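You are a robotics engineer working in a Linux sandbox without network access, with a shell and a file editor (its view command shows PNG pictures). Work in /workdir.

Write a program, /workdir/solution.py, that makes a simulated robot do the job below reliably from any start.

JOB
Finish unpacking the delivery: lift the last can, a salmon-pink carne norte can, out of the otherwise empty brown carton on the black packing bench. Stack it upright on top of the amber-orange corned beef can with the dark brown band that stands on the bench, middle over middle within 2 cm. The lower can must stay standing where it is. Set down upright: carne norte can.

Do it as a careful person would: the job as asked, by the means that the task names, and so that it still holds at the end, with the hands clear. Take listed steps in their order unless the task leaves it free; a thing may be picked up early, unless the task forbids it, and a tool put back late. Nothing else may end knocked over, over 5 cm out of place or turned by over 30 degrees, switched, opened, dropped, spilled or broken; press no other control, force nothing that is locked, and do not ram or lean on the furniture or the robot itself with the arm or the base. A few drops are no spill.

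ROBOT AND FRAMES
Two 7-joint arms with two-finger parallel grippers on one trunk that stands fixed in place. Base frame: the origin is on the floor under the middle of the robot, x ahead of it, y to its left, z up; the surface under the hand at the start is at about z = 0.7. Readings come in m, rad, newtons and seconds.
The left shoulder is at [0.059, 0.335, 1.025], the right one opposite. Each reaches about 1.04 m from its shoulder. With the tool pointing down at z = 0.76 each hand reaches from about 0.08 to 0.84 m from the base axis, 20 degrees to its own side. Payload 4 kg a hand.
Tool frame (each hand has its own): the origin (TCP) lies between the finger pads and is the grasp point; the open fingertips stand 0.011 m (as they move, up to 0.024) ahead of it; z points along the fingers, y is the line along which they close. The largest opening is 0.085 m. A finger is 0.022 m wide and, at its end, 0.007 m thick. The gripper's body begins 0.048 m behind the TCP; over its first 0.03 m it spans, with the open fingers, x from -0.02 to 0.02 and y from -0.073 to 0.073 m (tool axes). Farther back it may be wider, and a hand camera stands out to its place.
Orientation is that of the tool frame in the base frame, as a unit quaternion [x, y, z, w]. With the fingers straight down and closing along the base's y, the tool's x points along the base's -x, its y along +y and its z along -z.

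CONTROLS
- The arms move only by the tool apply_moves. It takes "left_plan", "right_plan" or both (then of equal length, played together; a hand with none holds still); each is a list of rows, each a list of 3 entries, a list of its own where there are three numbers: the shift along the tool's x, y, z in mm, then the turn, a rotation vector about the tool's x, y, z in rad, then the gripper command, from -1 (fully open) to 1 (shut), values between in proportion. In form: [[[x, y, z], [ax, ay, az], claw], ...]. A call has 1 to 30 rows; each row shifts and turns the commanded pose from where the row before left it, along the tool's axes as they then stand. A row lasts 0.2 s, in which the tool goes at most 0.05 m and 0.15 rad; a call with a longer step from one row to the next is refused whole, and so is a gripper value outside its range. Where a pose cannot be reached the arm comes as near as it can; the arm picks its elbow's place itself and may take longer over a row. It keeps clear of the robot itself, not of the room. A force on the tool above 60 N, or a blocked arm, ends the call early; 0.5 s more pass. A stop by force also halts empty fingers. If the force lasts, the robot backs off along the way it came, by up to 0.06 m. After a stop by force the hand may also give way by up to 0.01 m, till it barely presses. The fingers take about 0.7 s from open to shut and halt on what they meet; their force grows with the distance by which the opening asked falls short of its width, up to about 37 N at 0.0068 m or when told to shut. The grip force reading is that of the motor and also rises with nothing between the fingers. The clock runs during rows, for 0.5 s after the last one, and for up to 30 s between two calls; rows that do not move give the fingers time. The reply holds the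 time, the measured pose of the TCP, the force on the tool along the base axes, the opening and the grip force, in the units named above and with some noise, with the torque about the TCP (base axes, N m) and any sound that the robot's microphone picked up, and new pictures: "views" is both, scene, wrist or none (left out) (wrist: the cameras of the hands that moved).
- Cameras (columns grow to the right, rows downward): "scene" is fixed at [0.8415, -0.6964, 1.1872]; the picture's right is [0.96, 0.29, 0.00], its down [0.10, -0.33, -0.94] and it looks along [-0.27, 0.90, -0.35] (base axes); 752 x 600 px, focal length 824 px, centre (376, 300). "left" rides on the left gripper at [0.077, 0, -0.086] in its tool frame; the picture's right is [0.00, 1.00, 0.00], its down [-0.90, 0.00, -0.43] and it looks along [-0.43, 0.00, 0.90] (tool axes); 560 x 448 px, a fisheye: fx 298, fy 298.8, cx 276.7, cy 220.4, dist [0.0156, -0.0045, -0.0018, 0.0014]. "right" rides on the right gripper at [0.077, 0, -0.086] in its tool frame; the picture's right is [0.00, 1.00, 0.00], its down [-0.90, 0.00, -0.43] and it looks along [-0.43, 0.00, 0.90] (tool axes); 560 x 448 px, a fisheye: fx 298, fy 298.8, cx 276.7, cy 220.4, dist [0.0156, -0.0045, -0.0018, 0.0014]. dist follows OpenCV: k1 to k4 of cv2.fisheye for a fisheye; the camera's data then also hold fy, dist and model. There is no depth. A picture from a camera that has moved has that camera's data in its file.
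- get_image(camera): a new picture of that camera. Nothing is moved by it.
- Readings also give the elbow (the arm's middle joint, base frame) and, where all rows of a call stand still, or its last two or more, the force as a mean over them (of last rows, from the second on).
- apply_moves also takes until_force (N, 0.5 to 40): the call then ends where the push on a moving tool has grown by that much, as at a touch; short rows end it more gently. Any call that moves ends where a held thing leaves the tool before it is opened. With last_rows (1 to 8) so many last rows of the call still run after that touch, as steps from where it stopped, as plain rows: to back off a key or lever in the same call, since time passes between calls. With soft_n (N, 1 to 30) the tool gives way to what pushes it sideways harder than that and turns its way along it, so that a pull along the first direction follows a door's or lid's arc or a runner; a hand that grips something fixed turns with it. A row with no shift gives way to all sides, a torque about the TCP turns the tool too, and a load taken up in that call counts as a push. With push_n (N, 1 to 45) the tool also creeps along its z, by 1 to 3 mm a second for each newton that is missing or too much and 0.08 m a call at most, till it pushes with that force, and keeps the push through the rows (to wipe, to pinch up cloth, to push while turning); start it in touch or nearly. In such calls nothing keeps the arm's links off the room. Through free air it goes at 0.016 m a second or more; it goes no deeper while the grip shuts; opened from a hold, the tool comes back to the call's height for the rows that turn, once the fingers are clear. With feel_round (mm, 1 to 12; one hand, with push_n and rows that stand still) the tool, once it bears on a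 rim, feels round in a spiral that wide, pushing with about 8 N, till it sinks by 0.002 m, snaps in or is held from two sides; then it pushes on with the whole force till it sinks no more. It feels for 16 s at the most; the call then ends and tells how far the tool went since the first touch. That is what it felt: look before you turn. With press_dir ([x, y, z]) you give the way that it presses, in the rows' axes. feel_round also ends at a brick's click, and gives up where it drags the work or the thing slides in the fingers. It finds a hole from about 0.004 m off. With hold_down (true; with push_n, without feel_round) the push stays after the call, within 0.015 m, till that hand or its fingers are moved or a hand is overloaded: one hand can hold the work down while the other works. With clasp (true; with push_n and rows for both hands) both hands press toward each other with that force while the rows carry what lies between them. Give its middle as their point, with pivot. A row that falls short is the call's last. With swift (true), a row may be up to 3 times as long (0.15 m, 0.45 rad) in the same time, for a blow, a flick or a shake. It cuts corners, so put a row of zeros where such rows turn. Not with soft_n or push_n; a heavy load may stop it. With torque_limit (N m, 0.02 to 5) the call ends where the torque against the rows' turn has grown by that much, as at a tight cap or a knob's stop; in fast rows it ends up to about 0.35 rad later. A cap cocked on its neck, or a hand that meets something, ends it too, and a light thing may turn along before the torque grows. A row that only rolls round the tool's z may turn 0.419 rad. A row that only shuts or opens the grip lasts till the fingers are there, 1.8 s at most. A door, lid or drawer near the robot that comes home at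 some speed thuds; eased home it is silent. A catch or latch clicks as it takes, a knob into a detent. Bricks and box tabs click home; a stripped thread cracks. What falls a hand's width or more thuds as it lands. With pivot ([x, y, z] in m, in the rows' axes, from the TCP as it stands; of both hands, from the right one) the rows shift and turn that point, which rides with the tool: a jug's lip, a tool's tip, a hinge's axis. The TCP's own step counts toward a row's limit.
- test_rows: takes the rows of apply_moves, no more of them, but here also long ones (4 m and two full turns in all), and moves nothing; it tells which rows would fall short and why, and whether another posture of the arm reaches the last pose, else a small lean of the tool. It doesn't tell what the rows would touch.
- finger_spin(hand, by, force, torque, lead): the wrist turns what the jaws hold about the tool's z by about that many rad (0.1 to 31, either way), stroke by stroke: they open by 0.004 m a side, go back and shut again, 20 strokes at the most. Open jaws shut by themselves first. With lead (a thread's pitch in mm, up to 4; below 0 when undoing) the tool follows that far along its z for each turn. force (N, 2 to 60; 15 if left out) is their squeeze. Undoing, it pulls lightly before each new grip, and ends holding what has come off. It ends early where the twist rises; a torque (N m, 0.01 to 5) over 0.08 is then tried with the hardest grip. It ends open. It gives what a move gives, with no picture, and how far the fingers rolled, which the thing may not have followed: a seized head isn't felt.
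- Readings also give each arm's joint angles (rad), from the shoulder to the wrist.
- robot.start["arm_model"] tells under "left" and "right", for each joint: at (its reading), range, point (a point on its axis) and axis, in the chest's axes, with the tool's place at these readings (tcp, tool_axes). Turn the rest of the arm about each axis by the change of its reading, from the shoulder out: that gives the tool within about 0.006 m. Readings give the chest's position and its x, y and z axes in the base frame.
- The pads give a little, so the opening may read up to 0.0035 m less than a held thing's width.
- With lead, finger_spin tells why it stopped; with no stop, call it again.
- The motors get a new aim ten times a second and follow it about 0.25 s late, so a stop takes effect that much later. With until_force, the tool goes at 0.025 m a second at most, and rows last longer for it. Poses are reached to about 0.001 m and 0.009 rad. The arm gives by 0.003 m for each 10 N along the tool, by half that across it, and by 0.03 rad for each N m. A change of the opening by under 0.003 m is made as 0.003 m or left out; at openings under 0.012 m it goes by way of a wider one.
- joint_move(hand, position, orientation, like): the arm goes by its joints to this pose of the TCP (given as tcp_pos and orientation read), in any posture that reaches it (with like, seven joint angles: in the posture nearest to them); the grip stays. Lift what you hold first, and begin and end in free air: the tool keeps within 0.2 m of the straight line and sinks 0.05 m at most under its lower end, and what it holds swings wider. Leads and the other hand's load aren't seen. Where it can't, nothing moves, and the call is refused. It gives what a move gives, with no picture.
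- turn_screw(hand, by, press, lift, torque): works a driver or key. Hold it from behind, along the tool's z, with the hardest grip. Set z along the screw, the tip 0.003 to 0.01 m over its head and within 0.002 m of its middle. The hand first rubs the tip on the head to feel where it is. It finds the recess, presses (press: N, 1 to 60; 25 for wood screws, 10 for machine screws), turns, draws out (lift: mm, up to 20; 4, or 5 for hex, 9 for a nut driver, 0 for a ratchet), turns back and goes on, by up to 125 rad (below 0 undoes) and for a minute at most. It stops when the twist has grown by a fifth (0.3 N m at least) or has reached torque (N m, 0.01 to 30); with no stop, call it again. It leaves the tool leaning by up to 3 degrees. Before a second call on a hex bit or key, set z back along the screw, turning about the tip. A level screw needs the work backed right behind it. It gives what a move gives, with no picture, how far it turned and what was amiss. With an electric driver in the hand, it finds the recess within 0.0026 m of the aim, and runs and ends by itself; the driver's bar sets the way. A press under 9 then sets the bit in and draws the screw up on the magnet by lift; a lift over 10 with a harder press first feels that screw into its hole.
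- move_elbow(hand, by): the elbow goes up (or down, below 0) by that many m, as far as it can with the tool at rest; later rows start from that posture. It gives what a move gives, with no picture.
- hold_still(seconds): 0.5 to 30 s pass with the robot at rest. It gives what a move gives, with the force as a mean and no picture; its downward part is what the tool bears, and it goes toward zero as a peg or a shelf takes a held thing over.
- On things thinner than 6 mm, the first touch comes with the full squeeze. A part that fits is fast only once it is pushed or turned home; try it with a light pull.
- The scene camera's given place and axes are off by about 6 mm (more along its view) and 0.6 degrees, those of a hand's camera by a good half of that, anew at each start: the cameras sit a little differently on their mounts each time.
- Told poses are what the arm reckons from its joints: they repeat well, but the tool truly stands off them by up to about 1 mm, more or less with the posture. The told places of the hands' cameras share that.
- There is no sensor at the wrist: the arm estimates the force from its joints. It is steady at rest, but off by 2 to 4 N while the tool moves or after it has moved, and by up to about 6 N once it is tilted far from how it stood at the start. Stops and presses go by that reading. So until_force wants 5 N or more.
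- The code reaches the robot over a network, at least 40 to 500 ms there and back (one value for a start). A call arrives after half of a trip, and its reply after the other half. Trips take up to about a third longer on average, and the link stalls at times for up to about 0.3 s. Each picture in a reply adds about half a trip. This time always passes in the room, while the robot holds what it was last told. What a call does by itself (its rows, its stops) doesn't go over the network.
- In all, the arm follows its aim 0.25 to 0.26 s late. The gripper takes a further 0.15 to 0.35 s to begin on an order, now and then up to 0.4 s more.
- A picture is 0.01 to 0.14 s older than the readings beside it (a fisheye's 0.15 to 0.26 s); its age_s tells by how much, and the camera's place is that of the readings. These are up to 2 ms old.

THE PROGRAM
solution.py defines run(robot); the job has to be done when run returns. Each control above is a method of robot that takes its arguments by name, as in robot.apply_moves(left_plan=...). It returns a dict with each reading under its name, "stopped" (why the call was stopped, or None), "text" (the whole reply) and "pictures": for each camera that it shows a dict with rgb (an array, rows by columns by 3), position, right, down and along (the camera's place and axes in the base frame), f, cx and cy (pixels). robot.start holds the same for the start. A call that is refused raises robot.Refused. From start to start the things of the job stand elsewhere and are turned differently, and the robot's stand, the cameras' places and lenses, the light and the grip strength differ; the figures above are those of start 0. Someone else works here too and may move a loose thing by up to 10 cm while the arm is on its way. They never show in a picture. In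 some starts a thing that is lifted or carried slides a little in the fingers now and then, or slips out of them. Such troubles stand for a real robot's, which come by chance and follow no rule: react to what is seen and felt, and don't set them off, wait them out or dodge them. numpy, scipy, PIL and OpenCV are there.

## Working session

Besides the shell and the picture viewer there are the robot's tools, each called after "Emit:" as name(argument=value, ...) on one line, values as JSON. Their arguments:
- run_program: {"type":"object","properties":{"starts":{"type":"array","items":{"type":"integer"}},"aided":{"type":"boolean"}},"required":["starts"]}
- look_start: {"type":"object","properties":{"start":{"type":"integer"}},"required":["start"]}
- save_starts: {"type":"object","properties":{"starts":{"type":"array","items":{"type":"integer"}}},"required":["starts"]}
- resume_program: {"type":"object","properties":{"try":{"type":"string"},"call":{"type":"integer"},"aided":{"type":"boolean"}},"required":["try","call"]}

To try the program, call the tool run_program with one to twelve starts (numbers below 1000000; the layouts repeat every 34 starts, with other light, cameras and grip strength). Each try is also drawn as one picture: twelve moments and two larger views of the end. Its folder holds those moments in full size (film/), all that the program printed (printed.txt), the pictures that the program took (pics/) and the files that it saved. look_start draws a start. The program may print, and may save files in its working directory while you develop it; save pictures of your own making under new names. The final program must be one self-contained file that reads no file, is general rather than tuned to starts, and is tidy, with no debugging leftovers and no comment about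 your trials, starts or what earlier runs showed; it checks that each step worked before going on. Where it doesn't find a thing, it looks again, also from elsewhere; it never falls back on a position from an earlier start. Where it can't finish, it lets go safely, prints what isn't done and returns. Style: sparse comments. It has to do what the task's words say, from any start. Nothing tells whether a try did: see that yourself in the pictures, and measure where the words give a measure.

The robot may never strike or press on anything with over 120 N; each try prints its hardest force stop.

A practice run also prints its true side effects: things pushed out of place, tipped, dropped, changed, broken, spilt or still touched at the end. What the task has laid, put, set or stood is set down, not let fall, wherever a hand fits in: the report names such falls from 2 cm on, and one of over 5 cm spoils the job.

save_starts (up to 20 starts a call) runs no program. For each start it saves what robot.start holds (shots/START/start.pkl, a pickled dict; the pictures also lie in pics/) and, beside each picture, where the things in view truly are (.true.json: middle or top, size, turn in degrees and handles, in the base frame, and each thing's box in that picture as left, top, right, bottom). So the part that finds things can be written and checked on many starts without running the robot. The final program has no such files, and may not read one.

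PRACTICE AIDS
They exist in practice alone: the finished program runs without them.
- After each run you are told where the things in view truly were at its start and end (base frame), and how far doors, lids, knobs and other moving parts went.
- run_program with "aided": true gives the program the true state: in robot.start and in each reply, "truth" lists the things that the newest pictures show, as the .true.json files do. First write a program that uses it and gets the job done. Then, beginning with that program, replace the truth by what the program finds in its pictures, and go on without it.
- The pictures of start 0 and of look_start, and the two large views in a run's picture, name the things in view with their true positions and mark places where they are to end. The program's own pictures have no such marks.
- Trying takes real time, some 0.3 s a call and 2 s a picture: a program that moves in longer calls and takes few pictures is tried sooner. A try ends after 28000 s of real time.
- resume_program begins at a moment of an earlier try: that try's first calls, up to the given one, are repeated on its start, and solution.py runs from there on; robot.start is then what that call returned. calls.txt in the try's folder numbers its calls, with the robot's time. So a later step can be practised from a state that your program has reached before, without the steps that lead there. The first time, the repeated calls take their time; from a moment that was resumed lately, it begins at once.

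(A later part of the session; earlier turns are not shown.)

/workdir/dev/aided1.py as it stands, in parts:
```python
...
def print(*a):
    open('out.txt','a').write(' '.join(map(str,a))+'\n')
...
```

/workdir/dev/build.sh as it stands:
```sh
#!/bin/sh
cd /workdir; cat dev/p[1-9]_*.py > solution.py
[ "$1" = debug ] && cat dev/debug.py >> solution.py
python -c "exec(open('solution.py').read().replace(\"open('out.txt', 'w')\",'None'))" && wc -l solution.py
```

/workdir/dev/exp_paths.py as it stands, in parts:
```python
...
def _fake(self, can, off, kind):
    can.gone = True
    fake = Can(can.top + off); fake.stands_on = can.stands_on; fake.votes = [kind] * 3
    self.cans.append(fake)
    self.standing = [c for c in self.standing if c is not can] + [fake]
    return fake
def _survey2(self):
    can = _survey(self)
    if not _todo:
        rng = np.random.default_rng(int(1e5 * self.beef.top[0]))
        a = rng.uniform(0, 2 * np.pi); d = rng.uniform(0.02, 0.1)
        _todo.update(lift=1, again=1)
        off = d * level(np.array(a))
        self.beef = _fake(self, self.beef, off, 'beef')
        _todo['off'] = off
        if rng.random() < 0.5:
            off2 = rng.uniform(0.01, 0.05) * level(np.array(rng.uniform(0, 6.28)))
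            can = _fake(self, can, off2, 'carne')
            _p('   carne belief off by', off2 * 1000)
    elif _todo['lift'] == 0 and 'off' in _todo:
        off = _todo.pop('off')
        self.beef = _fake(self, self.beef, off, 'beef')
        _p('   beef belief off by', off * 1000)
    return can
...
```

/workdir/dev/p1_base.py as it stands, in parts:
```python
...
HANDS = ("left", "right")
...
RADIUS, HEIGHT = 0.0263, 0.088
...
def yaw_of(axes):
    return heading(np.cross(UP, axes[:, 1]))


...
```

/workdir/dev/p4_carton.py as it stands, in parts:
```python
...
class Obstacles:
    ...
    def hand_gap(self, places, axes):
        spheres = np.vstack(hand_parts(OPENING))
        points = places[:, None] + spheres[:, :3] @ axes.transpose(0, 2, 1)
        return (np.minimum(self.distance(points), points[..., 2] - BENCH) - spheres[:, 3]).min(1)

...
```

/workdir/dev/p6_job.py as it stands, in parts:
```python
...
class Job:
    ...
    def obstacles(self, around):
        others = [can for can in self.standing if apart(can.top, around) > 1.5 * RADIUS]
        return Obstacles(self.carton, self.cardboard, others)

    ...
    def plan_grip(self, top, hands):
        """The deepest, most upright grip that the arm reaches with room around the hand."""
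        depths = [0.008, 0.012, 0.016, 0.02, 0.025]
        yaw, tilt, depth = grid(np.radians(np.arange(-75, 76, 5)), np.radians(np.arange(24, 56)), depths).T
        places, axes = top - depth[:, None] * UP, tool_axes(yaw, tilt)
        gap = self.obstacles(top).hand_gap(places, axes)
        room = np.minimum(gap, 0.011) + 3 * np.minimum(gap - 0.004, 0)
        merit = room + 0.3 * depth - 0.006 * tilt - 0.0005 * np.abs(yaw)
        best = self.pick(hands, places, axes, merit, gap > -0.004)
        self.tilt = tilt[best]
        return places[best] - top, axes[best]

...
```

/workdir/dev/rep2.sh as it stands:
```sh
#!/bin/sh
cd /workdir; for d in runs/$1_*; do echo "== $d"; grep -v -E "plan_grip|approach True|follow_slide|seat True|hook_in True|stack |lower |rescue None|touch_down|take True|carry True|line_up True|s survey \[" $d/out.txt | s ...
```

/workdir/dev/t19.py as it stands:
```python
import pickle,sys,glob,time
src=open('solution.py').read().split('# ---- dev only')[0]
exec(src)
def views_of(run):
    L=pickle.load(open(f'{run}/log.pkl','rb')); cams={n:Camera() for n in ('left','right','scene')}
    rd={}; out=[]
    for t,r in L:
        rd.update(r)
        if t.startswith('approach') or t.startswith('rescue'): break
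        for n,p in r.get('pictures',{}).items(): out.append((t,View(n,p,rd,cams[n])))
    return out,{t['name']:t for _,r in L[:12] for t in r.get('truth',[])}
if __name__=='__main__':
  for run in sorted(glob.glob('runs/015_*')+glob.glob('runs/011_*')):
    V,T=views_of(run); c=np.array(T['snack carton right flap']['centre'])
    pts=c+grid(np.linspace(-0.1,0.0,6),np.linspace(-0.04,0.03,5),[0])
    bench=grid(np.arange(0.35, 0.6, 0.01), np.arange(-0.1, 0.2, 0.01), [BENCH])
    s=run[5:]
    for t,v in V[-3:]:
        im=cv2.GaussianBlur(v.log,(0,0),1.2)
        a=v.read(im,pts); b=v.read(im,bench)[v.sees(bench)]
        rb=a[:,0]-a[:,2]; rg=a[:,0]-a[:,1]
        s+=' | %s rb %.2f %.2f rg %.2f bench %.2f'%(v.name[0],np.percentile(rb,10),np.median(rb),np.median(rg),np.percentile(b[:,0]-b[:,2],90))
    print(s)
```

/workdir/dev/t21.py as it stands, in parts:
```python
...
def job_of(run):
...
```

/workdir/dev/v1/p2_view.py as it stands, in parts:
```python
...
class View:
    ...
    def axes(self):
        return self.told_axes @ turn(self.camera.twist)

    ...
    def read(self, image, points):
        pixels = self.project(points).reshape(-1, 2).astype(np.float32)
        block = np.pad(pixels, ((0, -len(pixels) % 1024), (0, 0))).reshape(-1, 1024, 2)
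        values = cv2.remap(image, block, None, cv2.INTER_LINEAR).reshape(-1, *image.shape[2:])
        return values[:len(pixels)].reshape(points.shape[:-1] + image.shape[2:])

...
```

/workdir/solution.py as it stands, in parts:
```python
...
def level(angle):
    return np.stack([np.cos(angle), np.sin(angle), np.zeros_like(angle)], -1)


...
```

Emit:
run_program(starts=[2,7,13,20,26,29], aided=true)

```text
start 2: the program ran to its end; ended at 168 s after 64 calls; force stops 0; side effects: none; picture: runs/020_start2/film.png
truly, at the start (base frame, m): carne norte can middle [0.883, -0.042, 0.748], turned -90.0 degrees; corned beef can middle [0.585, 0.124, 0.744], turned 100.0 degrees; tomato sardine can middle [0.56, -0.18, 0.744], turned -90.0 degrees; corn chip bag middle [0.698, 0.345, 0.887], turned 101.0 degrees; corn chip bag middle [0.696, 0.355, 0.846], turned 90.0 degrees; can carton front flap middle [0.744, -0.05, 0.833], turned to 252.0 degrees (shut 0.0, open 130.0); cheese puff bag middle [0.681, 0.438, 0.877], turned -97.0 degrees; snack carton right flap middle [0.762, 0.206, 0.843], turned to 184.0 degrees (shut 0.0, open 130.0); cracker bag middle [0.713, 0.37, 0.813], turned -76.0 degrees; snack carton front flap middle [0.616, 0.443, 0.792], turned to 250.0 degrees (shut 0.0, open 130.0); can carton left flap middle [0.838, 0.148, 0.904], turned to 118.0 degrees (shut 0.0, open 130.0); choco bite bag middle [0.714, 0.303, 0.751], turned -82.0 degrees; can carton right flap middle [0.867, -0.233, 0.838], turned to 232.0 degrees (shut 0.0, open 130.0); choco bite bag middle [0.843, 0.305, 0.876], turned -107.0 degrees; cheese puff bag middle [0.815, 0.346, 0.846], turned 85.0 degrees; wafer bag middle [0.684, 0.544, 0.896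], turned -101.0 degrees
truly, at the end (base frame, m): carne norte can middle [0.883, -0.04, 0.748], turned -90.0 degrees; corned beef can middle [0.585, 0.124, 0.744], turned 100.0 degrees; can carton back flap middle [0.944, -0.021, 0.916], turned to 106.0 degrees (shut 0.0, open 130.0); menudo can middle [1.02, -0.03, 1.03], turned -112.0 degrees; chili sardine can middle [1.019, -0.085, 1.034], turned 48.0 degrees; hot sardine can middle [1.02, -0.03, 0.946], turned -98.0 degrees; corn oil sardine can middle [1.019, -0.085, 0.946], turned -82.0 degrees; afritada can middle [1.021, -0.141, 1.03], turned -142.0 degrees; corn oil sardine can middle [1.018, 0.027, 0.946], turned -20.0 degrees; spanish sardine can middle [1.021, -0.141, 0.946], turned -40.0 degrees; can carton front flap middle [0.744, -0.05, 0.833], turned to 252.0 degrees (shut 0.0, open 130.0); corn oil sardine can middle [1.066, -0.058, 1.03], turned -73.0 degrees; meat loaf can middle [1.02, -0.196, 1.03], turned -15.0 degrees; spanish sardine can middle [1.066, -0.001, 1.03], turned -35.0 degrees; smoked sardine can middle [1.067, -0.113, 1.03], turned -38.0 degrees; fried sardine can middle [1.018, 0.081, 0.946], turned -50.0 degrees
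truly, parts that move: can carton front flap turns from 0 (shut) to 130 (open) degrees: 252 at the start, 252 to 252 on the way, 252 at the end; snack carton right flap turns from 0 (shut) to 130 (open) degrees: 184 at the start, 184 to 184 on the way, 184 at the end; snack carton front flap turns from 0 (shut) to 130 (open) degrees: 250 at the start, 250 to 250 on the way, 250 at the end; can carton left flap turns from 0 (shut) to 130 (open) degrees: 118 at the start, 118 to 118 on the way, 118 at the end; can carton right flap turns from 0 (shut) to 130 (open) degrees: 232 at the start, 232 to 232 on the way, 232 at the end; can carton back flap turns from 0 (shut) to 130 (open) degrees: 106 at the start, 106 to 106 on the way, 106 at the end
Not done: the carne norte can is not stacked, as the corned beef can could not be sighted closely.

start 7: the program ran to its end; ended at 150 s after 59 calls; force stops 0; side effects: none; picture: runs/020_start7/film.png
truly, at the start (base frame, m): carne norte can middle [0.883, -0.042, 0.748], turned -90.0 degrees; corned beef can middle [0.678, -0.131, 0.744], turned 109.0 degrees; corn chip bag middle [0.698, 0.345, 0.887], turned 101.0 degrees; tomato sardine can middle [0.56, -0.18, 0.744], turned -90.0 degrees; corn chip bag middle [0.696, 0.355, 0.846], turned 90.0 degrees; snack carton right flap middle [0.762, 0.206, 0.843], turned to 184.0 degrees (shut 0.0, open 130.0); cheese puff bag middle [0.681, 0.438, 0.877], turned -97.0 degrees; cracker bag middle [0.713, 0.37, 0.813], turned -76.0 degrees; can carton left flap middle [0.838, 0.148, 0.904], turned to 118.0 degrees (shut 0.0, open 130.0); snack carton front flap middle [0.616, 0.443, 0.792], turned to 250.0 degrees (shut 0.0, open 130.0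); can carton front flap middle [0.744, -0.05, 0.833], turned to 252.0 degrees (shut 0.0, open 130.0); choco bite bag middle [0.714, 0.303, 0.751], turned -82.0 degrees; choco bite bag middle [0.843, 0.305, 0.876], turned -107.0 degrees; cheese puff bag middle [0.815, 0.346, 0.846], turned 85.0 degrees; choco bite bag middle [0.703, 0.484, 0.839], turned 169.0 degrees; choco bite bag middle [0.824, 0.417, 0.912], turned 128.0 degrees
truly, at the end (base frame, m): carne norte can middle [0.883, -0.042, 0.748], turned -90.0 degrees; corned beef can middle [0.678, -0.131, 0.744], turned 109.0 degrees; can carton back flap middle [0.944, -0.021, 0.916], turned to 106.0 degrees (shut 0.0, open 130.0); can carton left flap middle [0.838, 0.148, 0.904], turned to 118.0 degrees (shut 0.0, open 130.0); menudo can middle [1.02, -0.03, 1.03], turned -112.0 degrees; chili sardine can middle [1.019, -0.085, 1.034], turned 48.0 degrees; hot sardine can middle [1.02, -0.03, 0.946], turned -98.0 degrees; corn oil sardine can middle [1.019, -0.085, 0.946], turned -82.0 degrees; afritada can middle [1.021, -0.141, 1.03], turned -142.0 degrees; corn oil sardine can middle [1.018, 0.027, 0.946], turned -20.0 degrees; spanish sardine can middle [1.021, -0.141, 0.946], turned -40.0 degrees; can carton front flap middle [0.744, -0.05, 0.833], turned to 252.0 degrees (shut 0.0, open 130.0); corn oil sardine can middle [1.066, -0.058, 1.03], turned -73.0 degrees; meat loaf can middle [1.02, -0.196, 1.03], turned -15.0 degrees; spanish sardine can middle [1.066, -0.001, 1.03], turned -35.0 degrees; smoked sardine can middle [1.067, -0.113, 1.03], turned -38.0 degrees
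truly, parts that move: snack carton right flap turns from 0 (shut) to 130 (open) degrees: 184 at the start, 184 to 184 on the way, 184 at the end; can carton left flap turns from 0 (shut) to 130 (open) degrees: 118 at the start, 118 to 118 on the way, 118 at the end; snack carton front flap turns from 0 (shut) to 130 (open) degrees: 250 at the start, 250 to 250 on the way, 250 at the end; can carton front flap turns from 0 (shut) to 130 (open) degrees: 252 at the start, 252 to 252 on the way, 252 at the end; can carton right flap turns from 0 (shut) to 130 (open) degrees: 232 at the start, 232 to 232 on the way, 232 at the end; can carton back flap turns from 0 (shut) to 130 (open) degrees: 106 at the start, 106 to 106 on the way, 106 at the end
Not done: the carne norte can is not stacked, as the corned beef can could not be sighted closely.

start 13: the program ran to its end; ended at 206 s after 95 calls; force stops 0; side effects: none; picture: runs/020_start13/film.png
truly, at the start (base frame, m): carne norte can middle [0.883, -0.042, 0.748], turned -90.0 degrees; corned beef can middle [0.487, -0.048, 0.744], turned -7.0 degrees; tomato sardine can middle [0.56, -0.18, 0.744], turned -90.0 degrees; corn chip bag middle [0.698, 0.345, 0.887], turned 101.0 degrees; snack carton right flap middle [0.762, 0.206, 0.843], turned to 184.0 degrees (shut 0.0, open 130.0); can carton front flap middle [0.744, -0.049, 0.833], turned to 252.0 degrees (shut 0.0, open 130.0); corn chip bag middle [0.696, 0.355, 0.846], turned 90.0 degrees; can carton left flap middle [0.838, 0.149, 0.904], turned to 118.0 degrees (shut 0.0, open 130.0); cheese puff bag middle [0.681, 0.438, 0.877], turned -97.0 degrees; cracker bag middle [0.713, 0.371, 0.813], turned -76.0 degrees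; snack carton front flap middle [0.616, 0.443, 0.792], turned to 250.0 degrees (shut 0.0, open 130.0)
truly, at the end (base frame, m): carne norte can middle [0.484, -0.05, 0.828], turned -85.0 degrees; corned beef can middle [0.485, -0.049, 0.744], turned -6.0 degrees; tomato sardine can middle [0.56, -0.18, 0.744], turned -90.0 degrees; can carton front flap middle [0.744, -0.05, 0.833], turned to 252.0 degrees (shut 0.0, open 130.0); corn chip bag middle [0.698, 0.345, 0.887], turned 101.0 degrees; snack carton right flap middle [0.762, 0.206, 0.843], turned to 184.0 degrees (shut 0.0, open 130.0); corn chip bag middle [0.696, 0.355, 0.846], turned 90.0 degrees; cheese puff bag middle [0.681, 0.438, 0.877], turned -97.0 degrees; can carton left flap middle [0.838, 0.149, 0.904], turned to 118.0 degrees (shut 0.0, open 130.0); cracker bag middle [0.713, 0.371, 0.813], turned -76.0 degrees; choco bite bag middle [0.714, 0.303, 0.751], turned -82.0 degrees; snack carton front flap middle [0.616, 0.443, 0.792], turned to 250.0 degrees (shut 0.0, open 130.0); cracker bag middle [0.723, 0.346, 0.736], turned -106.0 degrees; choco bite bag middle [0.843, 0.306, 0.876], turned -107.0 degrees; can carton middle [0.84, -0.055, 0.786], turned -90.0 degrees; cheese puff bag middle [0.815, 0.346, 0.846], turned 85.0 degrees
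truly, parts that move: snack carton right flap turns from 0 (shut) to 130 (open) degrees: 184 at the start, 184 to 184 on the way, 184 at the end; can carton front flap turns from 0 (shut) to 130 (open) degrees: 252 at the start, 252 to 252 on the way, 252 at the end; can carton left flap turns from 0 (shut) to 130 (open) degrees: 118 at the start, 118 to 118 on the way, 118 at the end; snack carton front flap turns from 0 (shut) to 130 (open) degrees: 250 at the start, 250 to 250 on the way, 250 at the end; can carton right flap turns from 0 (shut) to 130 (open) degrees: 232 at the start, 232 to 232 on the way, 232 at the end; can carton back flap turns from 0 (shut) to 130 (open) degrees: 106 at the start, 106 to 106 on the way, 106 at the end
Done: the carne norte can stands on the corned beef can.

start 20: the program ran to its end; ended at 218 s after 97 calls; force stops 0; side effects: none; picture: runs/020_start20/film.png
truly, at the start (base frame, m): carne norte can middle [0.883, -0.042, 0.748], turned -90.0 degrees; corned beef can middle [0.651, -0.184, 0.744], turned -125.0 degrees; tomato sardine can middle [0.56, -0.18, 0.744], turned -90.0 degrees; can carton right flap middle [0.867, -0.233, 0.838], turned to 232.0 degrees (shut 0.0, open 130.0); corn chip bag middle [0.698, 0.345, 0.887], turned 101.0 degrees; can carton front flap middle [0.744, -0.05, 0.833], turned to 252.0 degrees (shut 0.0, open 130.0); snack carton right flap middle [0.762, 0.206, 0.843], turned to 184.0 degrees (shut 0.0, open 130.0); corn chip bag middle [0.696, 0.355, 0.846], turned 90.0 degrees; can carton left flap middle [0.838, 0.148, 0.904], turned to 118.0 degrees (shut 0.0, open 130.0); cheese puff bag middle [0.681, 0.438, 0.877], turned -97.0 degrees;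 cracker bag middle [0.713, 0.37, 0.813], turned -76.0 degrees; choco bite bag middle [0.714, 0.303, 0.751], turned -82.0 degrees; snack carton front flap middle [0.616, 0.443, 0.792], turned to 250.0 degrees (shut 0.0, open 130.0)
truly, at the end (base frame, m): carne norte can middle [0.649, -0.185, 0.828], turned -107.0 degrees; corned beef can middle [0.65, -0.185, 0.744], turned -126.0 degrees; can carton front flap middle [0.744, -0.05, 0.833], turned to 252.0 degrees (shut 0.0, open 130.0); can carton right flap middle [0.867, -0.233, 0.838], turned to 232.0 degrees (shut 0.0, open 130.0); tomato sardine can middle [0.56, -0.18, 0.744], turned -90.0 degrees; can carton left flap middle [0.838, 0.148, 0.904], turned to 118.0 degrees (shut 0.0, open 130.0); snack carton right flap middle [0.762, 0.206, 0.843], turned to 184.0 degrees (shut 0.0, open 130.0); can carton back flap middle [0.944, -0.021, 0.916], turned to 106.0 degrees (shut 0.0, open 130.0); can carton middle [0.84, -0.055, 0.786], turned -90.0 degrees; meat loaf can middle [1.02, -0.196, 1.03], turned -15.0 degrees; afritada can middle [1.021, -0.141, 1.03], turned -142.0 degrees; corn chip bag middle [0.698, 0.345, 0.887], turned 101.0 degrees; smoked sardine can middle [1.02, -0.196, 0.946], turned -152.0 degrees; spanish sardine can middle [1.021, -0.141, 0.946], turned -40.0 degrees; chili sardine can middle [1.019, -0.085, 1.034], turned 48.0 degrees; corn oil sardine can middle [1.019, -0.085, 0.946], turned -82.0 degrees
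truly, parts that move: can carton right flap turns from 0 (shut) to 130 (open) degrees: 232 at the start, 232 to 232 on the way, 232 at the end; can carton front flap turns from 0 (shut) to 130 (open) degrees: 252 at the start, 252 to 252 on the way, 252 at the end; snack carton right flap turns from 0 (shut) to 130 (open) degrees: 184 at the start, 184 to 184 on the way, 184 at the end; can carton left flap turns from 0 (shut) to 130 (open) degrees: 118 at the start, 118 to 118 on the way, 118 at the end; snack carton front flap turns from 0 (shut) to 130 (open) degrees: 250 at the start, 250 to 250 on the way, 250 at the end; can carton back flap turns from 0 (shut) to 130 (open) degrees: 106 at the start, 106 to 106 on the way, 106 at the end
Done: the carne norte can stands on the corned beef can.

start 26: the program ran to its end; ended at 152 s after 60 calls; force stops 0; side effects: none; picture: runs/020_start26/film.png
truly, at the start (base frame, m): carne norte can middle [0.883, -0.092, 0.748], turned -90.0 degrees; corned beef can middle [0.637, 0.072, 0.744], turned -13.0 degrees; tomato sardine can middle [0.56, -0.23, 0.744], turned -90.0 degrees; can carton front flap middle [0.744, -0.1, 0.833], turned to 252.0 degrees (shut 0.0, open 130.0); corn chip bag middle [0.698, 0.295, 0.887], turned 101.0 degrees; corn chip bag middle [0.696, 0.305, 0.846], turned 90.0 degrees; cheese puff bag middle [0.681, 0.388, 0.877], turned -97.0 degrees; snack carton right flap middle [0.762, 0.156, 0.843], turned to 184.0 degrees (shut 0.0, open 130.0); snack carton front flap middle [0.616, 0.393, 0.792], turned to 250.0 degrees (shut 0.0, open 130.0); cracker bag middle [0.713, 0.32, 0.813], turned -76.0 degrees; can carton right flap middle [0.867, -0.283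, 0.838], turned to 232.0 degrees (shut 0.0, open 130.0); mackerel can middle [0.515, 0.44, 0.744], turned -71.0 degrees; choco bite bag middle [0.714, 0.253, 0.751], turned -82.0 degrees
truly, at the end (base frame, m): carne norte can middle [0.882, -0.089, 0.748], turned -89.0 degrees; corned beef can middle [0.637, 0.072, 0.744], turned -13.0 degrees; can carton back flap middle [0.944, -0.071, 0.916], turned to 106.0 degrees (shut 0.0, open 130.0); menudo can middle [1.02, -0.08, 1.03], turned -112.0 degrees; chili sardine can middle [1.019, -0.135, 1.034], turned 48.0 degrees; hot sardine can middle [1.02, -0.08, 0.946], turned -98.0 degrees; corn oil sardine can middle [1.019, -0.135, 0.946], turned -82.0 degrees; afritada can middle [1.021, -0.191, 1.03], turned -142.0 degrees; corn oil sardine can middle [1.018, -0.023, 0.946], turned -20.0 degrees; spanish sardine can middle [1.021, -0.191, 0.946], turned -40.0 degrees; corn oil sardine can middle [1.066, -0.108, 1.03], turned -73.0 degrees; can carton front flap middle [0.744, -0.1, 0.833], turned to 252.0 degrees (shut 0.0, open 130.0); spanish sardine can middle [1.066, -0.051, 1.03], turned -35.0 degrees; fried sardine can middle [1.018, 0.031, 0.946], turned -50.0 degrees; smoked sardine can middle [1.067, -0.163, 1.03], turned -38.0 degrees; meat loaf can middle [1.02, -0.246, 1.03], turned -15.0 degrees
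truly, parts that move: can carton front flap turns from 0 (shut) to 130 (open) degrees: 252 at the start, 252 to 252 on the way, 252 at the end; snack carton right flap turns from 0 (shut) to 130 (open) degrees: 184 at the start, 184 to 184 on the way, 184 at the end; snack carton front flap turns from 0 (shut) to 130 (open) degrees: 250 at the start, 250 to 250 on the way, 250 at the end; can carton right flap turns from 0 (shut) to 130 (open) degrees: 232 at the start, 232 to 232 on the way, 232 at the end; can carton left flap turns from 0 (shut) to 130 (open) degrees: 118 at the start, 118 to 118 on the way, 118 at the end; can carton back flap turns from 0 (shut) to 130 (open) degrees: 106 at the start, 106 to 106 on the way, 106 at the end
Not done: the carne norte can is not stacked, as the corned beef can could not be sighted closely.

start 29: the program ran to its end; ended at 24 s after 9 calls; force stops 0; side effects: none; picture: runs/020_start29/film.png
truly, at the start (base frame, m): carne norte can middle [0.883, -0.092, 0.748], turned -90.0 degrees; corned beef can middle [0.663, -0.001, 0.744], turned 76.0 degrees; corn chip bag middle [0.698, 0.295, 0.887], turned 101.0 degrees; tomato sardine can middle [0.56, -0.23, 0.744], turned -90.0 degrees; corn chip bag middle [0.696, 0.305, 0.846], turned 90.0 degrees; cheese puff bag middle [0.681, 0.388, 0.877], turned -97.0 degrees; snack carton front flap middle [0.616, 0.393, 0.792], turned to 250.0 degrees (shut 0.0, open 130.0); can carton front flap middle [0.744, -0.099, 0.833], turned to 252.0 degrees (shut 0.0, open 130.0); cracker bag middle [0.713, 0.321, 0.813], turned -76.0 degrees; snack carton right flap middle [0.762, 0.156, 0.843], turned to 184.0 degrees (shut 0.0, open 130.0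); mackerel can middle [0.515, 0.44, 0.744], turned -71.0 degrees; choco bite bag middle [0.714, 0.253, 0.751], turned -82.0 degrees; wafer bag middle [0.684, 0.494, 0.896], turned -101.0 degrees
truly, at the end (base frame, m): carne norte can middle [0.883, -0.092, 0.748], turned -90.0 degrees; corned beef can middle [0.663, -0.001, 0.744], turned 76.0 degrees; corn chip bag middle [0.698, 0.295, 0.887], turned 101.0 degrees; corn chip bag middle [0.696, 0.305, 0.846], turned 90.0 degrees; snack carton right flap middle [0.762, 0.156, 0.843], turned to 184.0 degrees (shut 0.0, open 130.0); cheese puff bag middle [0.681, 0.388, 0.877], turned -97.0 degrees; can carton left flap middle [0.838, 0.099, 0.904], turned to 118.0 degrees (shut 0.0, open 130.0); can carton front flap middle [0.744, -0.099, 0.833], turned to 252.0 degrees (shut 0.0, open 130.0); choco bite bag middle [0.843, 0.256, 0.876], turned -107.0 degrees; choco bite bag middle [0.824, 0.368, 0.912], turned 128.0 degrees; cracker bag middle [0.713, 0.321, 0.813], turned -76.0 degrees; cheese puff bag middle [0.815, 0.296, 0.846], turned 85.0 degrees; cassava chip bag middle [0.89, 0.321, 0.878], turned -45.0 degrees; can carton right flap middle [0.867, -0.282, 0.838], turned to 232.0 degrees (shut 0.0, open 130.0); choco bite bag middle [0.702, 0.435, 0.839], turned 169.0 degrees; wafer bag middle [0.684, 0.494, 0.896], turned -101.0 degrees
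truly, parts that move: snack carton front flap turns from 0 (shut) to 130 (open) degrees: 250 at the start, 250 to 250 on the way, 250 at the end; can carton front flap turns from 0 (shut) to 130 (open) degrees: 252 at the start, 252 to 252 on the way, 252 at the end; snack carton right flap turns from 0 (shut) to 130 (open) degrees: 184 at the start, 184 to 184 on the way, 184 at the end; can carton left flap turns from 0 (shut) to 130 (open) degrees: 118 at the start, 118 to 118 on the way, 118 at the end; can carton right flap turns from 0 (shut) to 130 (open) degrees: 232 at the start, 232 to 232 on the way, 232 at the end
Not done: the carne norte can is not stacked, as no hand can get at it.
```

```bash
cd /workdir && for s in 2 7 26 29 13; do echo == $s; grep -v -E "plan_grip|follow_slide|touch_down" runs/020_start$s/out.txt | sed -e 's/  */ /g' | cut -c1-330; done
```

```text
== 2
 10 23s survey [-0.8 -0.6 -0. ] [-0.7 -0.9 0.5] 0.34 [[0.58 0.12] 'bbb--bb' [0.51 0.49] 'oo' [0.56 -0.18] 'o--' [0.88 -0.04] 'occco'] | [883 -42 748] t0 b [585 124]
 carne belief off by [-23.4 12.1 0. ]
 12 32s approach False | [883 -42 748] t0 b [585 124]
 19 44s survey [-0.9 -0.2 -0. ] [-0.6 -1. 0.3] 0.35 [[0.58 0.12] 'bbb--bb' [0.51 0.49] 'oo' [0.56 -0.18] 'o----' [0.88 -0.04] 'occco' [1.53 -0.5] 'bbb' [1.3 -0.88] 'ccc' [0.58 0.12] '-bb' [0.88 -0.04] 'cco'] | [883 -42 748] t0 b [585 124]
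 25 63s approach True | [883 -42 748] t0 b [585 124]
 27 66s take True [ 0.4 -0.2 -0.7] [-0.3 0.1 1. ] 0.0529 | [883 -42 748] t0 b [585 124]
 forced put back
 31 83s lower False | [884 -40 748] t0 b [585 124]
 33 88s put_back None | [883 -41 748] t0 b [585 124]
 40 102s survey [-0.5 1. -0.2] [-0.4 -0.8 0.6] 0.35 [[0.58 0.12] 'bbb--bb' [0.51 0.49] 'oo' [0.56 -0.18] 'o-----' [0.88 -0.04] 'occco' [177109389.08 118426285.63] 'bbb' [-19469207.57 -170578162.81] 'ccc' [0.58 0.12] '-bb-bb' [0.88 -0.04] 'cco---' [0.88 -0.04] 'cco'] | [883 -41 748] t0 b [585 124]
 beef belief off by [ 27.2 -16.5 0. ]
 46 122s approach True | [883 -41 748] t0 b [585 124]
 48 125s take True [-0. 0.6 -0.5] [0. 0. 0.1] 0.0529 | [883 -41 748] t0 b [585 124]
 51 131s lift True [-31.3 0. 54. ] | [723 -50 973] t0 b [585 124]
 short in carry 53 [('right', [117.0, -455.0, 12.0], [0.86, 1.25, 0.3, 0.03, -0.27, 1.34, -0.06])]
 short in carry 54 [('right', [115.0, -451.0, 12.0], [0.86, 1.25, 0.3, 0.02, -0.27, 1.34, -0.05])]
 short in carry 55 [('right', [113.0, -448.0, 11.0], [0.87, 1.25, 0.3, 0.02, -0.27, 1.33, -0.06])]
 short in carry 56 [('right', [111.0, -444.0, 11.0], [0.87, 1.25, 0.3, 0.02, -0.27, 1.32, -0.06])]
 short in carry 57 [('right', [109.0, -440.0, 10.0], [0.88, 1.26, 0.3, 0.02, -0.27, 1.32, -0.06])]
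 61 160s lower False | [883 -40 748] t0 b [585 124]
 63 165s put_back None | [883 -40 748] t0 b [585 124]
== 7
 10 22s survey [0. 0.8 0.1] [-0.4 0.3 -0.3] 0.36 [[0.68 -0.13] 'bb-bb--' [0.51 0.49] 'ooo' [0.56 -0.18] 'o---' [0.88 -0.04] '-ccc-'] | [883 -42 748] t0 b [ 678 -131]
 carne belief off by [ 4. -13.2 0. ]
 16 42s approach True | [883 -42 748] t0 b [ 678 -131]
 18 45s take True [-0.9 -0.8 -0.9] [-0.5 -0.1 -0.5] 0.0527 | [883 -42 749] t0 b [ 678 -131]
 forced put back
 22 61s lower False | [884 -42 749] t0 b [ 678 -131]
 24 66s put_back None | [884 -43 748] t0 b [ 678 -131]
 31 79s survey [-0.8 0.6 -0.1] [-0.6 0.3 -0.2] 0.36 [[0.68 -0.13] 'bb-bb--' [0.51 0.49] 'ooo' [0.56 -0.18] 'o----' [0.88 -0.04] '-ccc-' [0.83 0.36] 'bbb' [-0.45 0.01] 'ccc' [0.88 -0.04] 'cc-' [0.68 -0.13] 'b--'] | [884 -43 748] t0 b [ 678 -131]
 beef belief off by [-22.6 -11.2 0. ]
 37 98s approach True | [884 -43 748] t0 b [ 678 -131]
 39 101s take True [-0.8 0.3 -0.3] [-0.2 -0.1 1.3] 0.0527 | [884 -43 748] t0 b [ 678 -131]
 42 107s lift True [-31. 0. 55.1] | [722 -50 972] t0 b [ 678 -131]
 short in carry 44 [('left', [-110.0, 122.0, 24.0], [0.08, 1.18, 0.45, 0.04, -1.12, 1.74, 0.3])]
 short in carry 46 [('left', [-109.0, 120.0, 23.0], [0.08, 1.19, 0.45, 0.02, -1.13, 1.75, 0.28])]
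 short in carry 48 [('left', [-107.0, 117.0, 22.0], [0.08, 1.19, 0.45, 0.03, -1.13, 1.74, 0.29])]
 short in carry 50 [('left', [-107.0, 115.0, 21.0], [0.09, 1.19, 0.45, 0.03, -1.13, 1.73, 0.29])]
 short in carry 52 [('left', [-105.0, 113.0, 20.0], [0.08, 1.2, 0.44, 0.02, -1.13, 1.73, 0.29])]
 56 142s lower False | [883 -42 748] t0 b [ 678 -131]
 58 146s put_back None | [883 -42 748] t0 b [ 678 -131]
== 26
 10 23s survey [-0.9 0.2 -0.3] [-1.1 0.1 -0.1] 0.33 [[0.64 0.07] 'bbbobb' [0.51 0.44] 'oooo' [0.56 -0.23] 'oo--o' [0.88 -0.09] 'occc'] | [883 -92 748] t0 b [637 72]
 carne belief off by [ -8.3 -10.4 0. ]
 16 44s approach True | [883 -92 748] t0 b [637 72]
 18 47s take True [-2.5 -0.6 -0.3] [-0. -0.1 -1.7] 0.0528 | [883 -91 748] t0 b [637 72]
 forced put back
 22 64s lower False | [883 -90 748] t0 b [637 72]
 24 69s put_back None | [883 -90 748] t0 b [637 72]
 31 82s survey [-1.2 0.7 -0.3] [-1.2 0.4 -0.1] 0.34 [[0.64 0.07] 'bbbobb' [0.51 0.44] 'ooooo' [0.56 -0.23] 'oo--o-o' [0.88 -0.09] 'occc' [0.59 -0.19] 'bbb' [1.18 -0.67] 'ccc' [0.64 0.07] 'obb' [0.88 -0.09] 'cco'] | [883 -90 748] t0 b [637 72]
 beef belief off by [15.9 14.1 0. ]
 37 103s approach True | [883 -90 748] t0 b [637 72]
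 39 106s take True [-0.8 -0.3 -0.7] [-0.2 0.1 0. ] 0.0528 | [882 -89 748] t0 b [637 72]
 42 113s lift True [-30.1 0. 53.7] | [734 -93 972] t0 b [637 72]
 short in carry 45 [('right', [-1352.0, -117.0, 22.0], [0.26, 1.24, 0.24, 0.02, -0.35, 1.37, 0.21])]
 short in carry 47 [('right', [-1348.0, -117.0, 19.0], [0.27, 1.22, 0.33, 0.07, -0.44, 1.33, 0.23])]
 short in carry 49 [('right', [-1345.0, -116.0, 19.0], [0.26, 1.24, 0.35, 0.04, -0.45, 1.34, 0.22])]
 short in carry 51 [('right', [-1342.0, -116.0, 19.0], [0.26, 1.24, 0.36, 0.03, -0.47, 1.33, 0.22])]
 short in carry 53 [('right', [-1339.0, -116.0, 17.0], [0.26, 1.25, 0.36, 0.02, -0.47, 1.32, 0.22])]
 57 144s lower False | [883 -89 748] t0 b [637 72]
 59 149s put_back None | [882 -89 748] t0 b [637 72]
== 29
 9 22s survey [-0.4 0.8 -0.1] [ 0.5 0.3 -0.2] 0.33 [[0.52 0.44] 'oo' [0.56 -0.23] 'o----' [0.88 -0.09] 'occco' [0.66 -0.0] 'bbbb'] | [883 -92 748] t0 b [663 -1]
 carne belief off by [ 38.3 -10.6 0. ]
== 13
 10 22s survey [0.2 1. 0.2] [ 0.6 -0.8 -0. ] 0.34 [[0.49 -0.05] 'bbbbb' [0.51 0.49] 'oooo' [0.56 -0.18] 'ooo--o' [0.88 -0.04] 'occco'] | [883 -42 748] t0 b [487 -48]
 carne belief off by [-20.5 7.1 0. ]
 12 31s approach False | [883 -42 748] t0 b [487 -48]
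 19 43s survey [0. 0.9 0.4] [ 0.6 -0.8 -0. ] 0.35 [[0.49 -0.05] 'bbbbb' [0.51 0.49] 'ooooo' [0.56 -0.18] 'ooo--o-oo' [0.88 -0.04] 'occco' [-454.01 -1014.12] 'bbb' [-752.18 -847.65] 'ccc' [0.88 -0.04] 'cco' [0.49 -0.05] 'b'] | [883 -42 748] t0 b [487 -48]
 25 63s approach True | [883 -42 748] t0 b [487 -48]
 27 66s take True [ 0.7 0.7 -0.1] [-0. 0. 0.1] 0.0528 | [883 -42 748] t0 b [487 -48]
 forced put back
 31 82s lower False | [884 -41 748] t0 b [487 -48]
 33 87s put_back None | [884 -41 748] t0 b [487 -48]
 40 101s survey [0.8 0.2 0. ] [ 0.3 -0.3 -0. ] 0.35 [[0.49 -0.05] 'bbbbb' [0.51 0.49] 'oooooo' [0.56 -0.18] 'ooo--o-oo-oo' [0.88 -0.04] 'occco' [-455.05 -1014.97] 'bbb' [-752.44 -845.13] 'ccc' [0.88 -0.04] 'cco---' [0.49 -0.05] 'bb' [0.88 -0.04] 'cco'] | [884 -41 748] t0 b [487 -48]
 beef belief off by [11.8 18.6 0. ]
 46 120s approach True | [884 -41 748] t0 b [487 -48]
 48 123s take True [ 0.9 1.1 -0.1] [0. 0. 0.6] 0.0528 | [884 -42 748] t0 b [487 -48]
 51 130s lift True [-31.7 0. 54.2] | [731 -47 973] t0 b [487 -48]
 55 137s find_beef None | [ 488 -164 949] t0 b [487 -48]
 59 142s carry True 15 [0.8 0.4 0.5] [ 0.4 -0.2 0.5] | [409 -70 950] t0 b [487 -48]
 63 148s line_up True [-32. 0. 54.2] 31.0 | [488 -48 863] t0 b [487 -48]
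 70 161s hook_in True | [486 -49 828] t0 b [486 -49]
 70 161s seat True | [486 -49 828] t0 b [486 -49]
 73 166s stacked_lid [ 0.3 -0.7 84. ] | [486 -49 828] t0 b [486 -49]
 forced take again
 76 175s take True [ 0.9 1.3 -0.5] [ 0.2 -0.1 0.4] 0.0528 | [486 -50 829] t0 b [486 -49]
 76 175s take_again True | [486 -50 829] t0 b [486 -49]
 81 181s carry True 15 [0.8 0.2 0.6] [0.5 0.4 0.6] | [413 -68 948] t1 b [486 -49]
 85 187s line_up True [-26.1 0. 57.3] 24.0 | [487 -49 862] t1 b [486 -49]
 91 199s hook_in True | [484 -50 829] t1 b [485 -49]
 91 199s seat True | [484 -50 829] t1 b [485 -49]
 94 203s stacked_lid [ 0.2 -0.4 84. ] | [484 -50 828] t0 b [485 -49]
 94 203s stack True | [484 -50 828] t0 b [485 -49]
```

```bash
cd /workdir && python - <<'EOF'
s=open('dev/exp_paths.py').read()
s=s.replace("    self.cans.append(fake)\n","    fake.sightings = [(v, seen + off @ v.axes) for v, seen in can.sightings]\n    self.cans.append(fake)\n")
open('dev/exp_paths.py','w').write(s)
EOF
cat dev/t21.py; cat dev/t22.py | head -60
```

```text
# offline planning from logged views
exec(open('dev/t19.py').read().split("if __name__")[0])
def job_of(run):
    L=pickle.load(open(f'runs/{run}/log.pkl','rb'))
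    job=Job(type('R',(),{'start':L[0][1]})()); rd={}; V=[]
    for t,r in L:
        rd.update(r)
        if t.startswith('approach') or t.startswith('rescue'): break
        V+=[View(n,p,rd,job.rig.cameras[n]) for n,p in r.get('pictures',{}).items()]
    job.rig.reading=rd
    job.note(V[:5],0.03); job.standing=job.note(V[5:8],0.018); job.carton=Carton(V[5:7]); job.beef=job.choose(job.standing,'beef')
    t0=time.time(); job.cardboard=Cardboard(V[5:8],job.carton); job.dt=time.time()-t0
    job.carne=job.find_carne(V[5:8]); job.T={t['name']:t for _,r in L[:12] for t in r.get('truth',[])}
    return job
if __name__=='__main__':
  ims=[]
  for run in sys.argv[1:]:
    job=job_of(run); top=job.carne.top
    t0=time.time(); off,ax=job.plan_grip(top,HANDS); dt=time.time()-t0
    s='%s %.1f %.1f %s yaw %d tilt %d gap %.1f shift %s'%(run,job.dt,dt,job.hand,np.degrees(yaw_of(ax)),np.degrees(job.tilt),1000*job.obstacles(top).hand_gap((top+off)[None],ax[None])[0],job.obstacles(top).way_free(top-HEIGHT/2*UP,UP))
    job.foot=(-HEIGHT*UP-off)@ax*[1,0,1]
    for job.hand in HANDS:
        yaw,look=job.plan_place(); pl=job.beef.top-look[1]@job.foot
        s+=' | %s %d gap %.1f'%(job.hand,np.degrees(yaw),1000*job.obstacles(job.beef.top).hand_gap(pl[None],look[1][None])[0])
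    print(s)
    H=(job.cardboard.depth<0).sum(-1)*0.005
    im=cv2.applyColorMap((H/0.2*255).astype(np.uint8),cv2.COLORMAP_JET); im[H==0]=0; im=cv2.resize(im,None,fx=3,fy=3,interpolation=cv2.INTER_NEAREST)
    px=lambda p:(int((p[1]+0.4)/0.005*3+1),int((p[0]-0.45)/0.005*3+1)); T=job.T
    c=np.array(T['snack carton right flap']['centre']); cv2.rectangle(im,px(c+[-0.119,-0.056,0]),px(c+[0.119,0.056,0]),(255,255,255),1)
    for n in('corned beef can','carne norte can','tomato sardine can'):
        if n in T: cv2.circle(im,px(T[n]['centre']),16,(255,255,255),1)
    im=im[::-1,::-1].copy(); cv2.putText(im,run,(5,260),0,0.5,(255,255,255)); ims.append(im)
  while len(ims)%3: ims.append(ims[0]*0)
  cv2.imwrite('dev/m0.png',np.vstack([np.hstack(ims[i:i+3]) for i in range(0,len(ims),3)]))
exec(open('dev/t21.py').read().split("if __name__=='__main__':\n  ims")[0])
rng=np.random.default_rng(1)
ims=[]
for run in sys.argv[1:]:
    job=job_of(run); job.standing=[c for c in job.standing if c is not job.carne]
    im=np.zeros((700,800,3),np.uint8); px=lambda p:(int(400-p[1]*1000),int(1000-p[0]*1000-20))
    c=np.array(job.T['snack carton right flap']['centre']); cv2.rectangle(im,px(c+[-0.119,-0.056,0]),px(c+[0.119,0.056,0]),(255,255,255),1)
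    for can in job.standing: cv2.circle(im,px(can.top),26,(255,255,255),1)
    fl=job.carton.FLOOR@job.carton.axes.T+job.carton.middle; cv2.polylines(im,[np.array([px(p) for p in fl])],True,(255,255,255))
    n=0; res={}
    while n<150:
        axis=level(rng.uniform(0,6.283)); kind=['free','touch','carton'][n%5//2]
        if kind=='free': m=np.array([rng.uniform(0.3,0.76),rng.uniform(-0.2,0.3)+job.carton.middle[1]+0.055,BENCH+RADIUS])
        elif kind=='touch': m=job.beef.top*[1,1,0]+np.cross(UP,axis)*0.054+axis*rng.uniform(-0.045,0.045)+UP*(BENCH+RADIUS)
        else: m=job.carton.middle+job.carton.axes@[rng.uniform(-0.05,0.07),rng.uniform(-0.12,0.14),RADIUS+0.004]
        ends=[m+k*0.044*axis+s*RADIUS*np.cross(UP,axis) for k in(-1,1) for s in(-1,1)]
        d=[cv2.pointPolygonTest(fl[:,:2].astype(np.float32),tuple(e[:2]),False) for e in ends]
        if kind=='carton' and min(d)<0 or kind!='carton' and max(d)>0: continue
        if min(apart(m+k*axis,can.top) for can in job.standing for k in(-0.03,0,0.03))<0.053: continue
        if m[0]>c[0]-0.15 and m[1]>c[1]+0.02: continue
        n+=1
        try:
            pl,ax=job.plan_rescue(m,axis); h=job.hand
            sh=job.obstacles(m).way_free(m,axis)
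            job.rig.pose=lambda hand:(pl+sh,ax)
            goal=job.plan_rest(m,axis,pl,ax); path=job.plan_flight(m,axis,(pl,ax),goal)
            up=abs((goal[1]@ax.T@axis)[2])>0.9; z=path[0][0][2]
            col=(0,255,0) if up else (0,200,255); r='up' if up else 'relay'
            cv2.putText(im,'%d'%round(100*(z-BENCH)),px(m),0,0.4,(255,255,255)); res.setdefault(kind+'z',[]).append(z)
        except Unfinished: col=(0,0,255); r='none'
        res[kind+' '+r]=res.get(kind+' '+r,0)+1
        cv2.arrowedLine(im,px(m-0.03*axis),px(m+0.03*axis),col,1,tipLength=0.15)
    print(run,{k:(np.round(np.percentile(v,[25,50,90]),2).tolist() if k.endswith('z') else v) for k,v in sorted(res.items())}); ims.append(im)
cv2.imwrite('dev/m0.png',np.hstack(ims))
```

```bash
cd /workdir && sh dev/build.sh && cat > dev/t23.py <<'EOF'
exec(open('dev/t21.py').read().split("if __name__=='__main__':\n  ims")[0])
for run in sys.argv[1:]:
    job=job_of(run); job.standing=[c for c in job.standing if c is not job.carne]
    top0=job.carne.top.copy(); print(run, top0, (top0-job.carton.middle)@job.carton.axes)
    fl=job.carton.FLOOR@job.carton.axes.T+job.carton.middle
    for dx in np.arange(0.04,-0.11,-0.01):
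        row='%5.2f '%dx
        for dy in np.arange(0.1,-0.11,-0.02):
            top=top0+[dx,dy,0]
            d=cv2.pointPolygonTest(fl[:,:2].astype(np.float32),tuple(top[:2]),True)
            if d<RADIUS-0.002: row+='    .      '; continue
            try:
                off,ax=job.plan_grip(top,HANDS)
                row+='%s%3d/%2d/%2d '%(job.hand[0],np.degrees(yaw_of(ax)),np.degrees(job.tilt),1000*job.obstacles(top).hand_gap((top+off)[None],ax[None])[0])
            except Unfinished: row+='   none    '
        print(row)
EOF
python dev/t23.py 019_start3 019_start26
```

```text
1121 solution.py
019_start3 [ 0.88303488 -0.04092895  0.79197218] [0.04293663 0.01144618 0.09197218]
 0.04     .          .          .          .          .          .          .          .          .          .          .      
 0.03     .          .          .          .          .          .          .          .          .          .          .      
 0.02 l 10/42/ 0 l  0/38/10 l  0/38/10 r  0/39/ 9 r  0/38/ 8 r  0/37/ 7 r  0/37/ 7 r  0/37/ 7 r  0/37/ 7 r -4/38/ 2    none    
 0.01 r 20/39/ 4 l  0/34/11 l  0/35/11 l -9/35/11 r  4/34/ 9 r  0/34/ 9 r  4/34/ 9 r  4/34/ 7 r  0/33/ 7 r-14/34/ 6 r-24/34/ 1 
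-0.00 r 29/37/ 7 l -4/29/10 l-20/31/11 l-24/32/12 l-29/34/ 9 r 29/29/ 9 r 29/29/ 9 r 29/29/ 7 r 29/29/ 6 r  0/28/ 4 r-29/34/ 4 
-0.01 r 45/38/ 9 r 45/36/11 l-29/28/13 l-35/31/12 l-40/33/13 r 40/29/ 9 r 40/27/10 r 40/26/10 r 35/24/ 7 r  4/24/ 4 r-20/26/ 0 
-0.02 r 50/37/ 4 r 50/35/ 5 l-40/28/11 l-40/29/ 8 r 45/29/ 5 r 45/28/ 5 r 45/27/ 5 r 45/25/ 6 r 45/24/ 6 r 25/24/-2 r-24/25/-2 
-0.03 l  4/24/-1 l-24/24/ 0 l-40/26/ 3 l-40/27/ 2 r 40/26/ 0 r 45/25/ 0 r 45/24/ 1 r 45/24/ 0 r 45/24/ 0    none       none    
-0.04    none    l-35/24/-1 l-35/24/-2    none       none       none       none       none       none       none       none    
-0.05    none       none       none       none       none       none       none       none       none       none       none    
-0.06    none       none       none       none       none       none       none       none       none       none       none    
-0.07    none       none       none       none       none       none       none       none       none       none       none    
-0.08    none       none       none       none       none       none       none       none       none        .          .      
-0.09    none       none       none        .          .          .          .          .          .          .          .      
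-0.10     .          .          .          .          .          .          .          .          .          .          .      
019_start26 [ 0.88250066 -0.09137661  0.79158932] [0.04440626 0.01101132 0.09158932]
 0.04     .          .          .          .          .          .          .          .          .          .          .      
 0.03     .          .          .          .          .          .          .          .          .          .          .      
 0.02 r 10/42/ 0 r  0/38/ 8 r  0/38/ 8 r  0/38/ 8 r  0/38/ 8 r  0/38/ 7 r  0/38/ 7 r  0/38/ 6 r  0/37/ 5 r -4/39/ 1    none    
 0.01 r 20/37/ 4 r  4/35/11 r  0/35/11 r  0/35/11 r -4/35/10 r -9/35/ 9 r  0/34/ 8 r  0/34/ 8 r  0/34/ 7 r -9/34/ 6 r-24/33/ 0 
-0.00 r 29/33/ 8 r 25/32/11 r  4/31/10 r  0/29/ 9 r 25/31/ 9 r  4/29/ 8 r-20/31/ 8 r-24/32/ 8 r-24/31/ 8 r-29/31/ 7 r-29/31/ 7 
-0.01 r 40/32/13 r 40/31/12 r 35/28/12 r 35/27/12 r 35/27/11 r 35/26/10 r 35/26/ 9 r 40/28/ 9 r 35/25/ 6 r-24/25/ 4 r-29/26/ 6 
-0.02 r 45/31/10 r 50/31/10 r 45/28/11 r 45/27/11 r 45/26/11 r 45/25/11 r 45/24/11 r 45/24/ 9 r 45/24/ 5 r-24/24/ 2 r-29/24/ 3 
-0.03 r 45/29/ 3 r 50/29/ 3 r 45/26/ 3 r 45/25/ 3 r 45/24/ 3 r 45/24/ 4 r 45/24/ 3 r 45/24/ 1 r 45/24/ 0 r-35/25/-1 r-35/24/-2 
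-0.04 r 45/27/-1 l-35/25/-1 r 45/24/-1 r 45/24/-2 r 45/24/-3    none       none       none       none       none       none    
-0.05    none       none       none       none       none       none       none       none       none       none       none    
-0.06    none       none       none       none       none       none       none       none       none       none       none    
-0.07    none       none       none       none       none       none       none       none       none       none       none    
-0.08    none       none       none       none       none       none       none       none       none       none        .      
-0.09    none       none       none       none        .          .          .          .          .          .          .      
-0.10     .          .          .          .          .          .          .          .          .          .          .      
```

```bash
cd /workdir && grep -n "np.arange(24, 56)" dev/p*.py && sed -i 's/np.radians(np.arange(24, 56)), depths/np.radians(np.arange(10, 56)), depths/; s/best = self.pick(hands, places, axes, merit, gap > -0.004)/best = self.pick(hands, places, axes, merit, gap > -0.008)/' dev/p6_job.py && sh dev/build.sh && timeout 550 python dev/t23.py 019_start3
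```

```text
dev/p6_job.py:127:        yaw, tilt, depth = grid(np.radians(np.arange(-75, 76, 5)), np.radians(np.arange(24, 56)), depths).T
1121 solution.py
019_start3 [ 0.88303488 -0.04092895  0.79197218] [0.04293663 0.01144618 0.09197218]
 0.04     .          .          .          .          .          .          .          .          .          .          .      
 0.03     .          .          .          .          .          .          .          .          .          .          .      
 0.02 l 10/42/ 0 l  0/38/10 l  0/38/10 r  0/39/ 9 r  0/38/ 8 r  0/37/ 7 r  0/37/ 7 r  0/37/ 7 r  0/37/ 7 r -4/38/ 2 r 25/34/-5 
 0.01 r 20/39/ 4 l  0/34/11 l  0/35/11 l -9/35/11 r  4/34/ 9 r  0/34/ 9 r  4/34/ 9 r  4/34/ 7 r  0/33/ 7 r-14/34/ 6 r-24/34/ 1 
-0.00 r 29/37/ 7 l -4/29/10 l-20/31/11 l-24/32/12 l-29/34/ 9 r 29/29/ 9 r 29/29/ 9 r 29/29/ 7 r 29/29/ 6 r  0/28/ 4 r-29/34/ 4 
-0.01 r 45/38/ 9 r 45/36/11 l-29/28/13 l-35/31/12 l-40/33/13 r 40/29/ 9 r 40/27/10 r 40/26/10 r 35/24/ 7 r  4/23/ 4 r-20/26/ 0 
-0.02 r 50/37/ 4 r 50/35/ 5 l-40/28/11 l-40/29/ 8 r 45/29/ 5 r 45/28/ 5 r 45/27/ 5 r 45/25/ 6 r 45/24/ 6 r  4/20/ 3 r-20/23/-2 
-0.03 l  4/24/-1 l-24/23/ 1 l-40/26/ 3 l-40/27/ 2 r 40/26/ 0 r 45/25/ 0 r 45/24/ 1 r 45/23/ 1 r 45/22/ 1 r  4/18/ 0 r -4/18/-4 
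-0.04 l  0/21/-3 l-35/22/ 0 l-35/23/-1 l-35/25/-5 r 40/24/-6 r 40/23/-4 r 40/21/-3 r 40/20/-3 r 40/19/-3 r 40/18/-3 r 10/14/-5 
-0.05 l -9/18/-7 l-35/20/-5 l-35/21/-7    none       none       none       none       none       none       none       none    
-0.06    none       none       none       none    r  4/22/-7 r  4/21/-6 r  4/20/-6 r  4/19/-6 r  4/18/-6 r  4/17/-6 r  4/16/-6 
-0.07 l  4/19/-6 l  4/18/-6    none       none       none       none    l-75/42/-7 r  4/13/-7 r  4/12/-6 r  4/11/-6 r  4/10/-5 
-0.08    none       none       none       none       none       none    r  4/13/-7 r 14/11/-6 r  4/10/-4     .          .      
-0.09 l -4/11/-5 l  0/13/-7    none        .          .          .          .          .          .          .          .      
-0.10     .          .          .          .          .          .          .          .          .          .          .      
```

```bash
cd /workdir && python - <<'EOF'
s=open('dev/exp_paths.py').read()
s=s.replace("off2 = rng.uniform(0.01, 0.05) * level(np.array(rng.uniform(0, 6.28)))","off2 = np.array([rng.uniform(-0.03, 0.015), rng.uniform(-0.07, 0.07), 0])")
s=s.replace("_todo.update(lift=1, again=1)","_todo.update(lift=0, again=0)")
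s=s.replace("if rng.random() < 0.5:","if rng.random() < 2:")
open('dev/exp_paths.py','w').write(s)
EOF
sh dev/build.sh debug && cat dev/exp_paths.py >> solution.py && python -c "import solution"
```

```text
1192 solution.py
```

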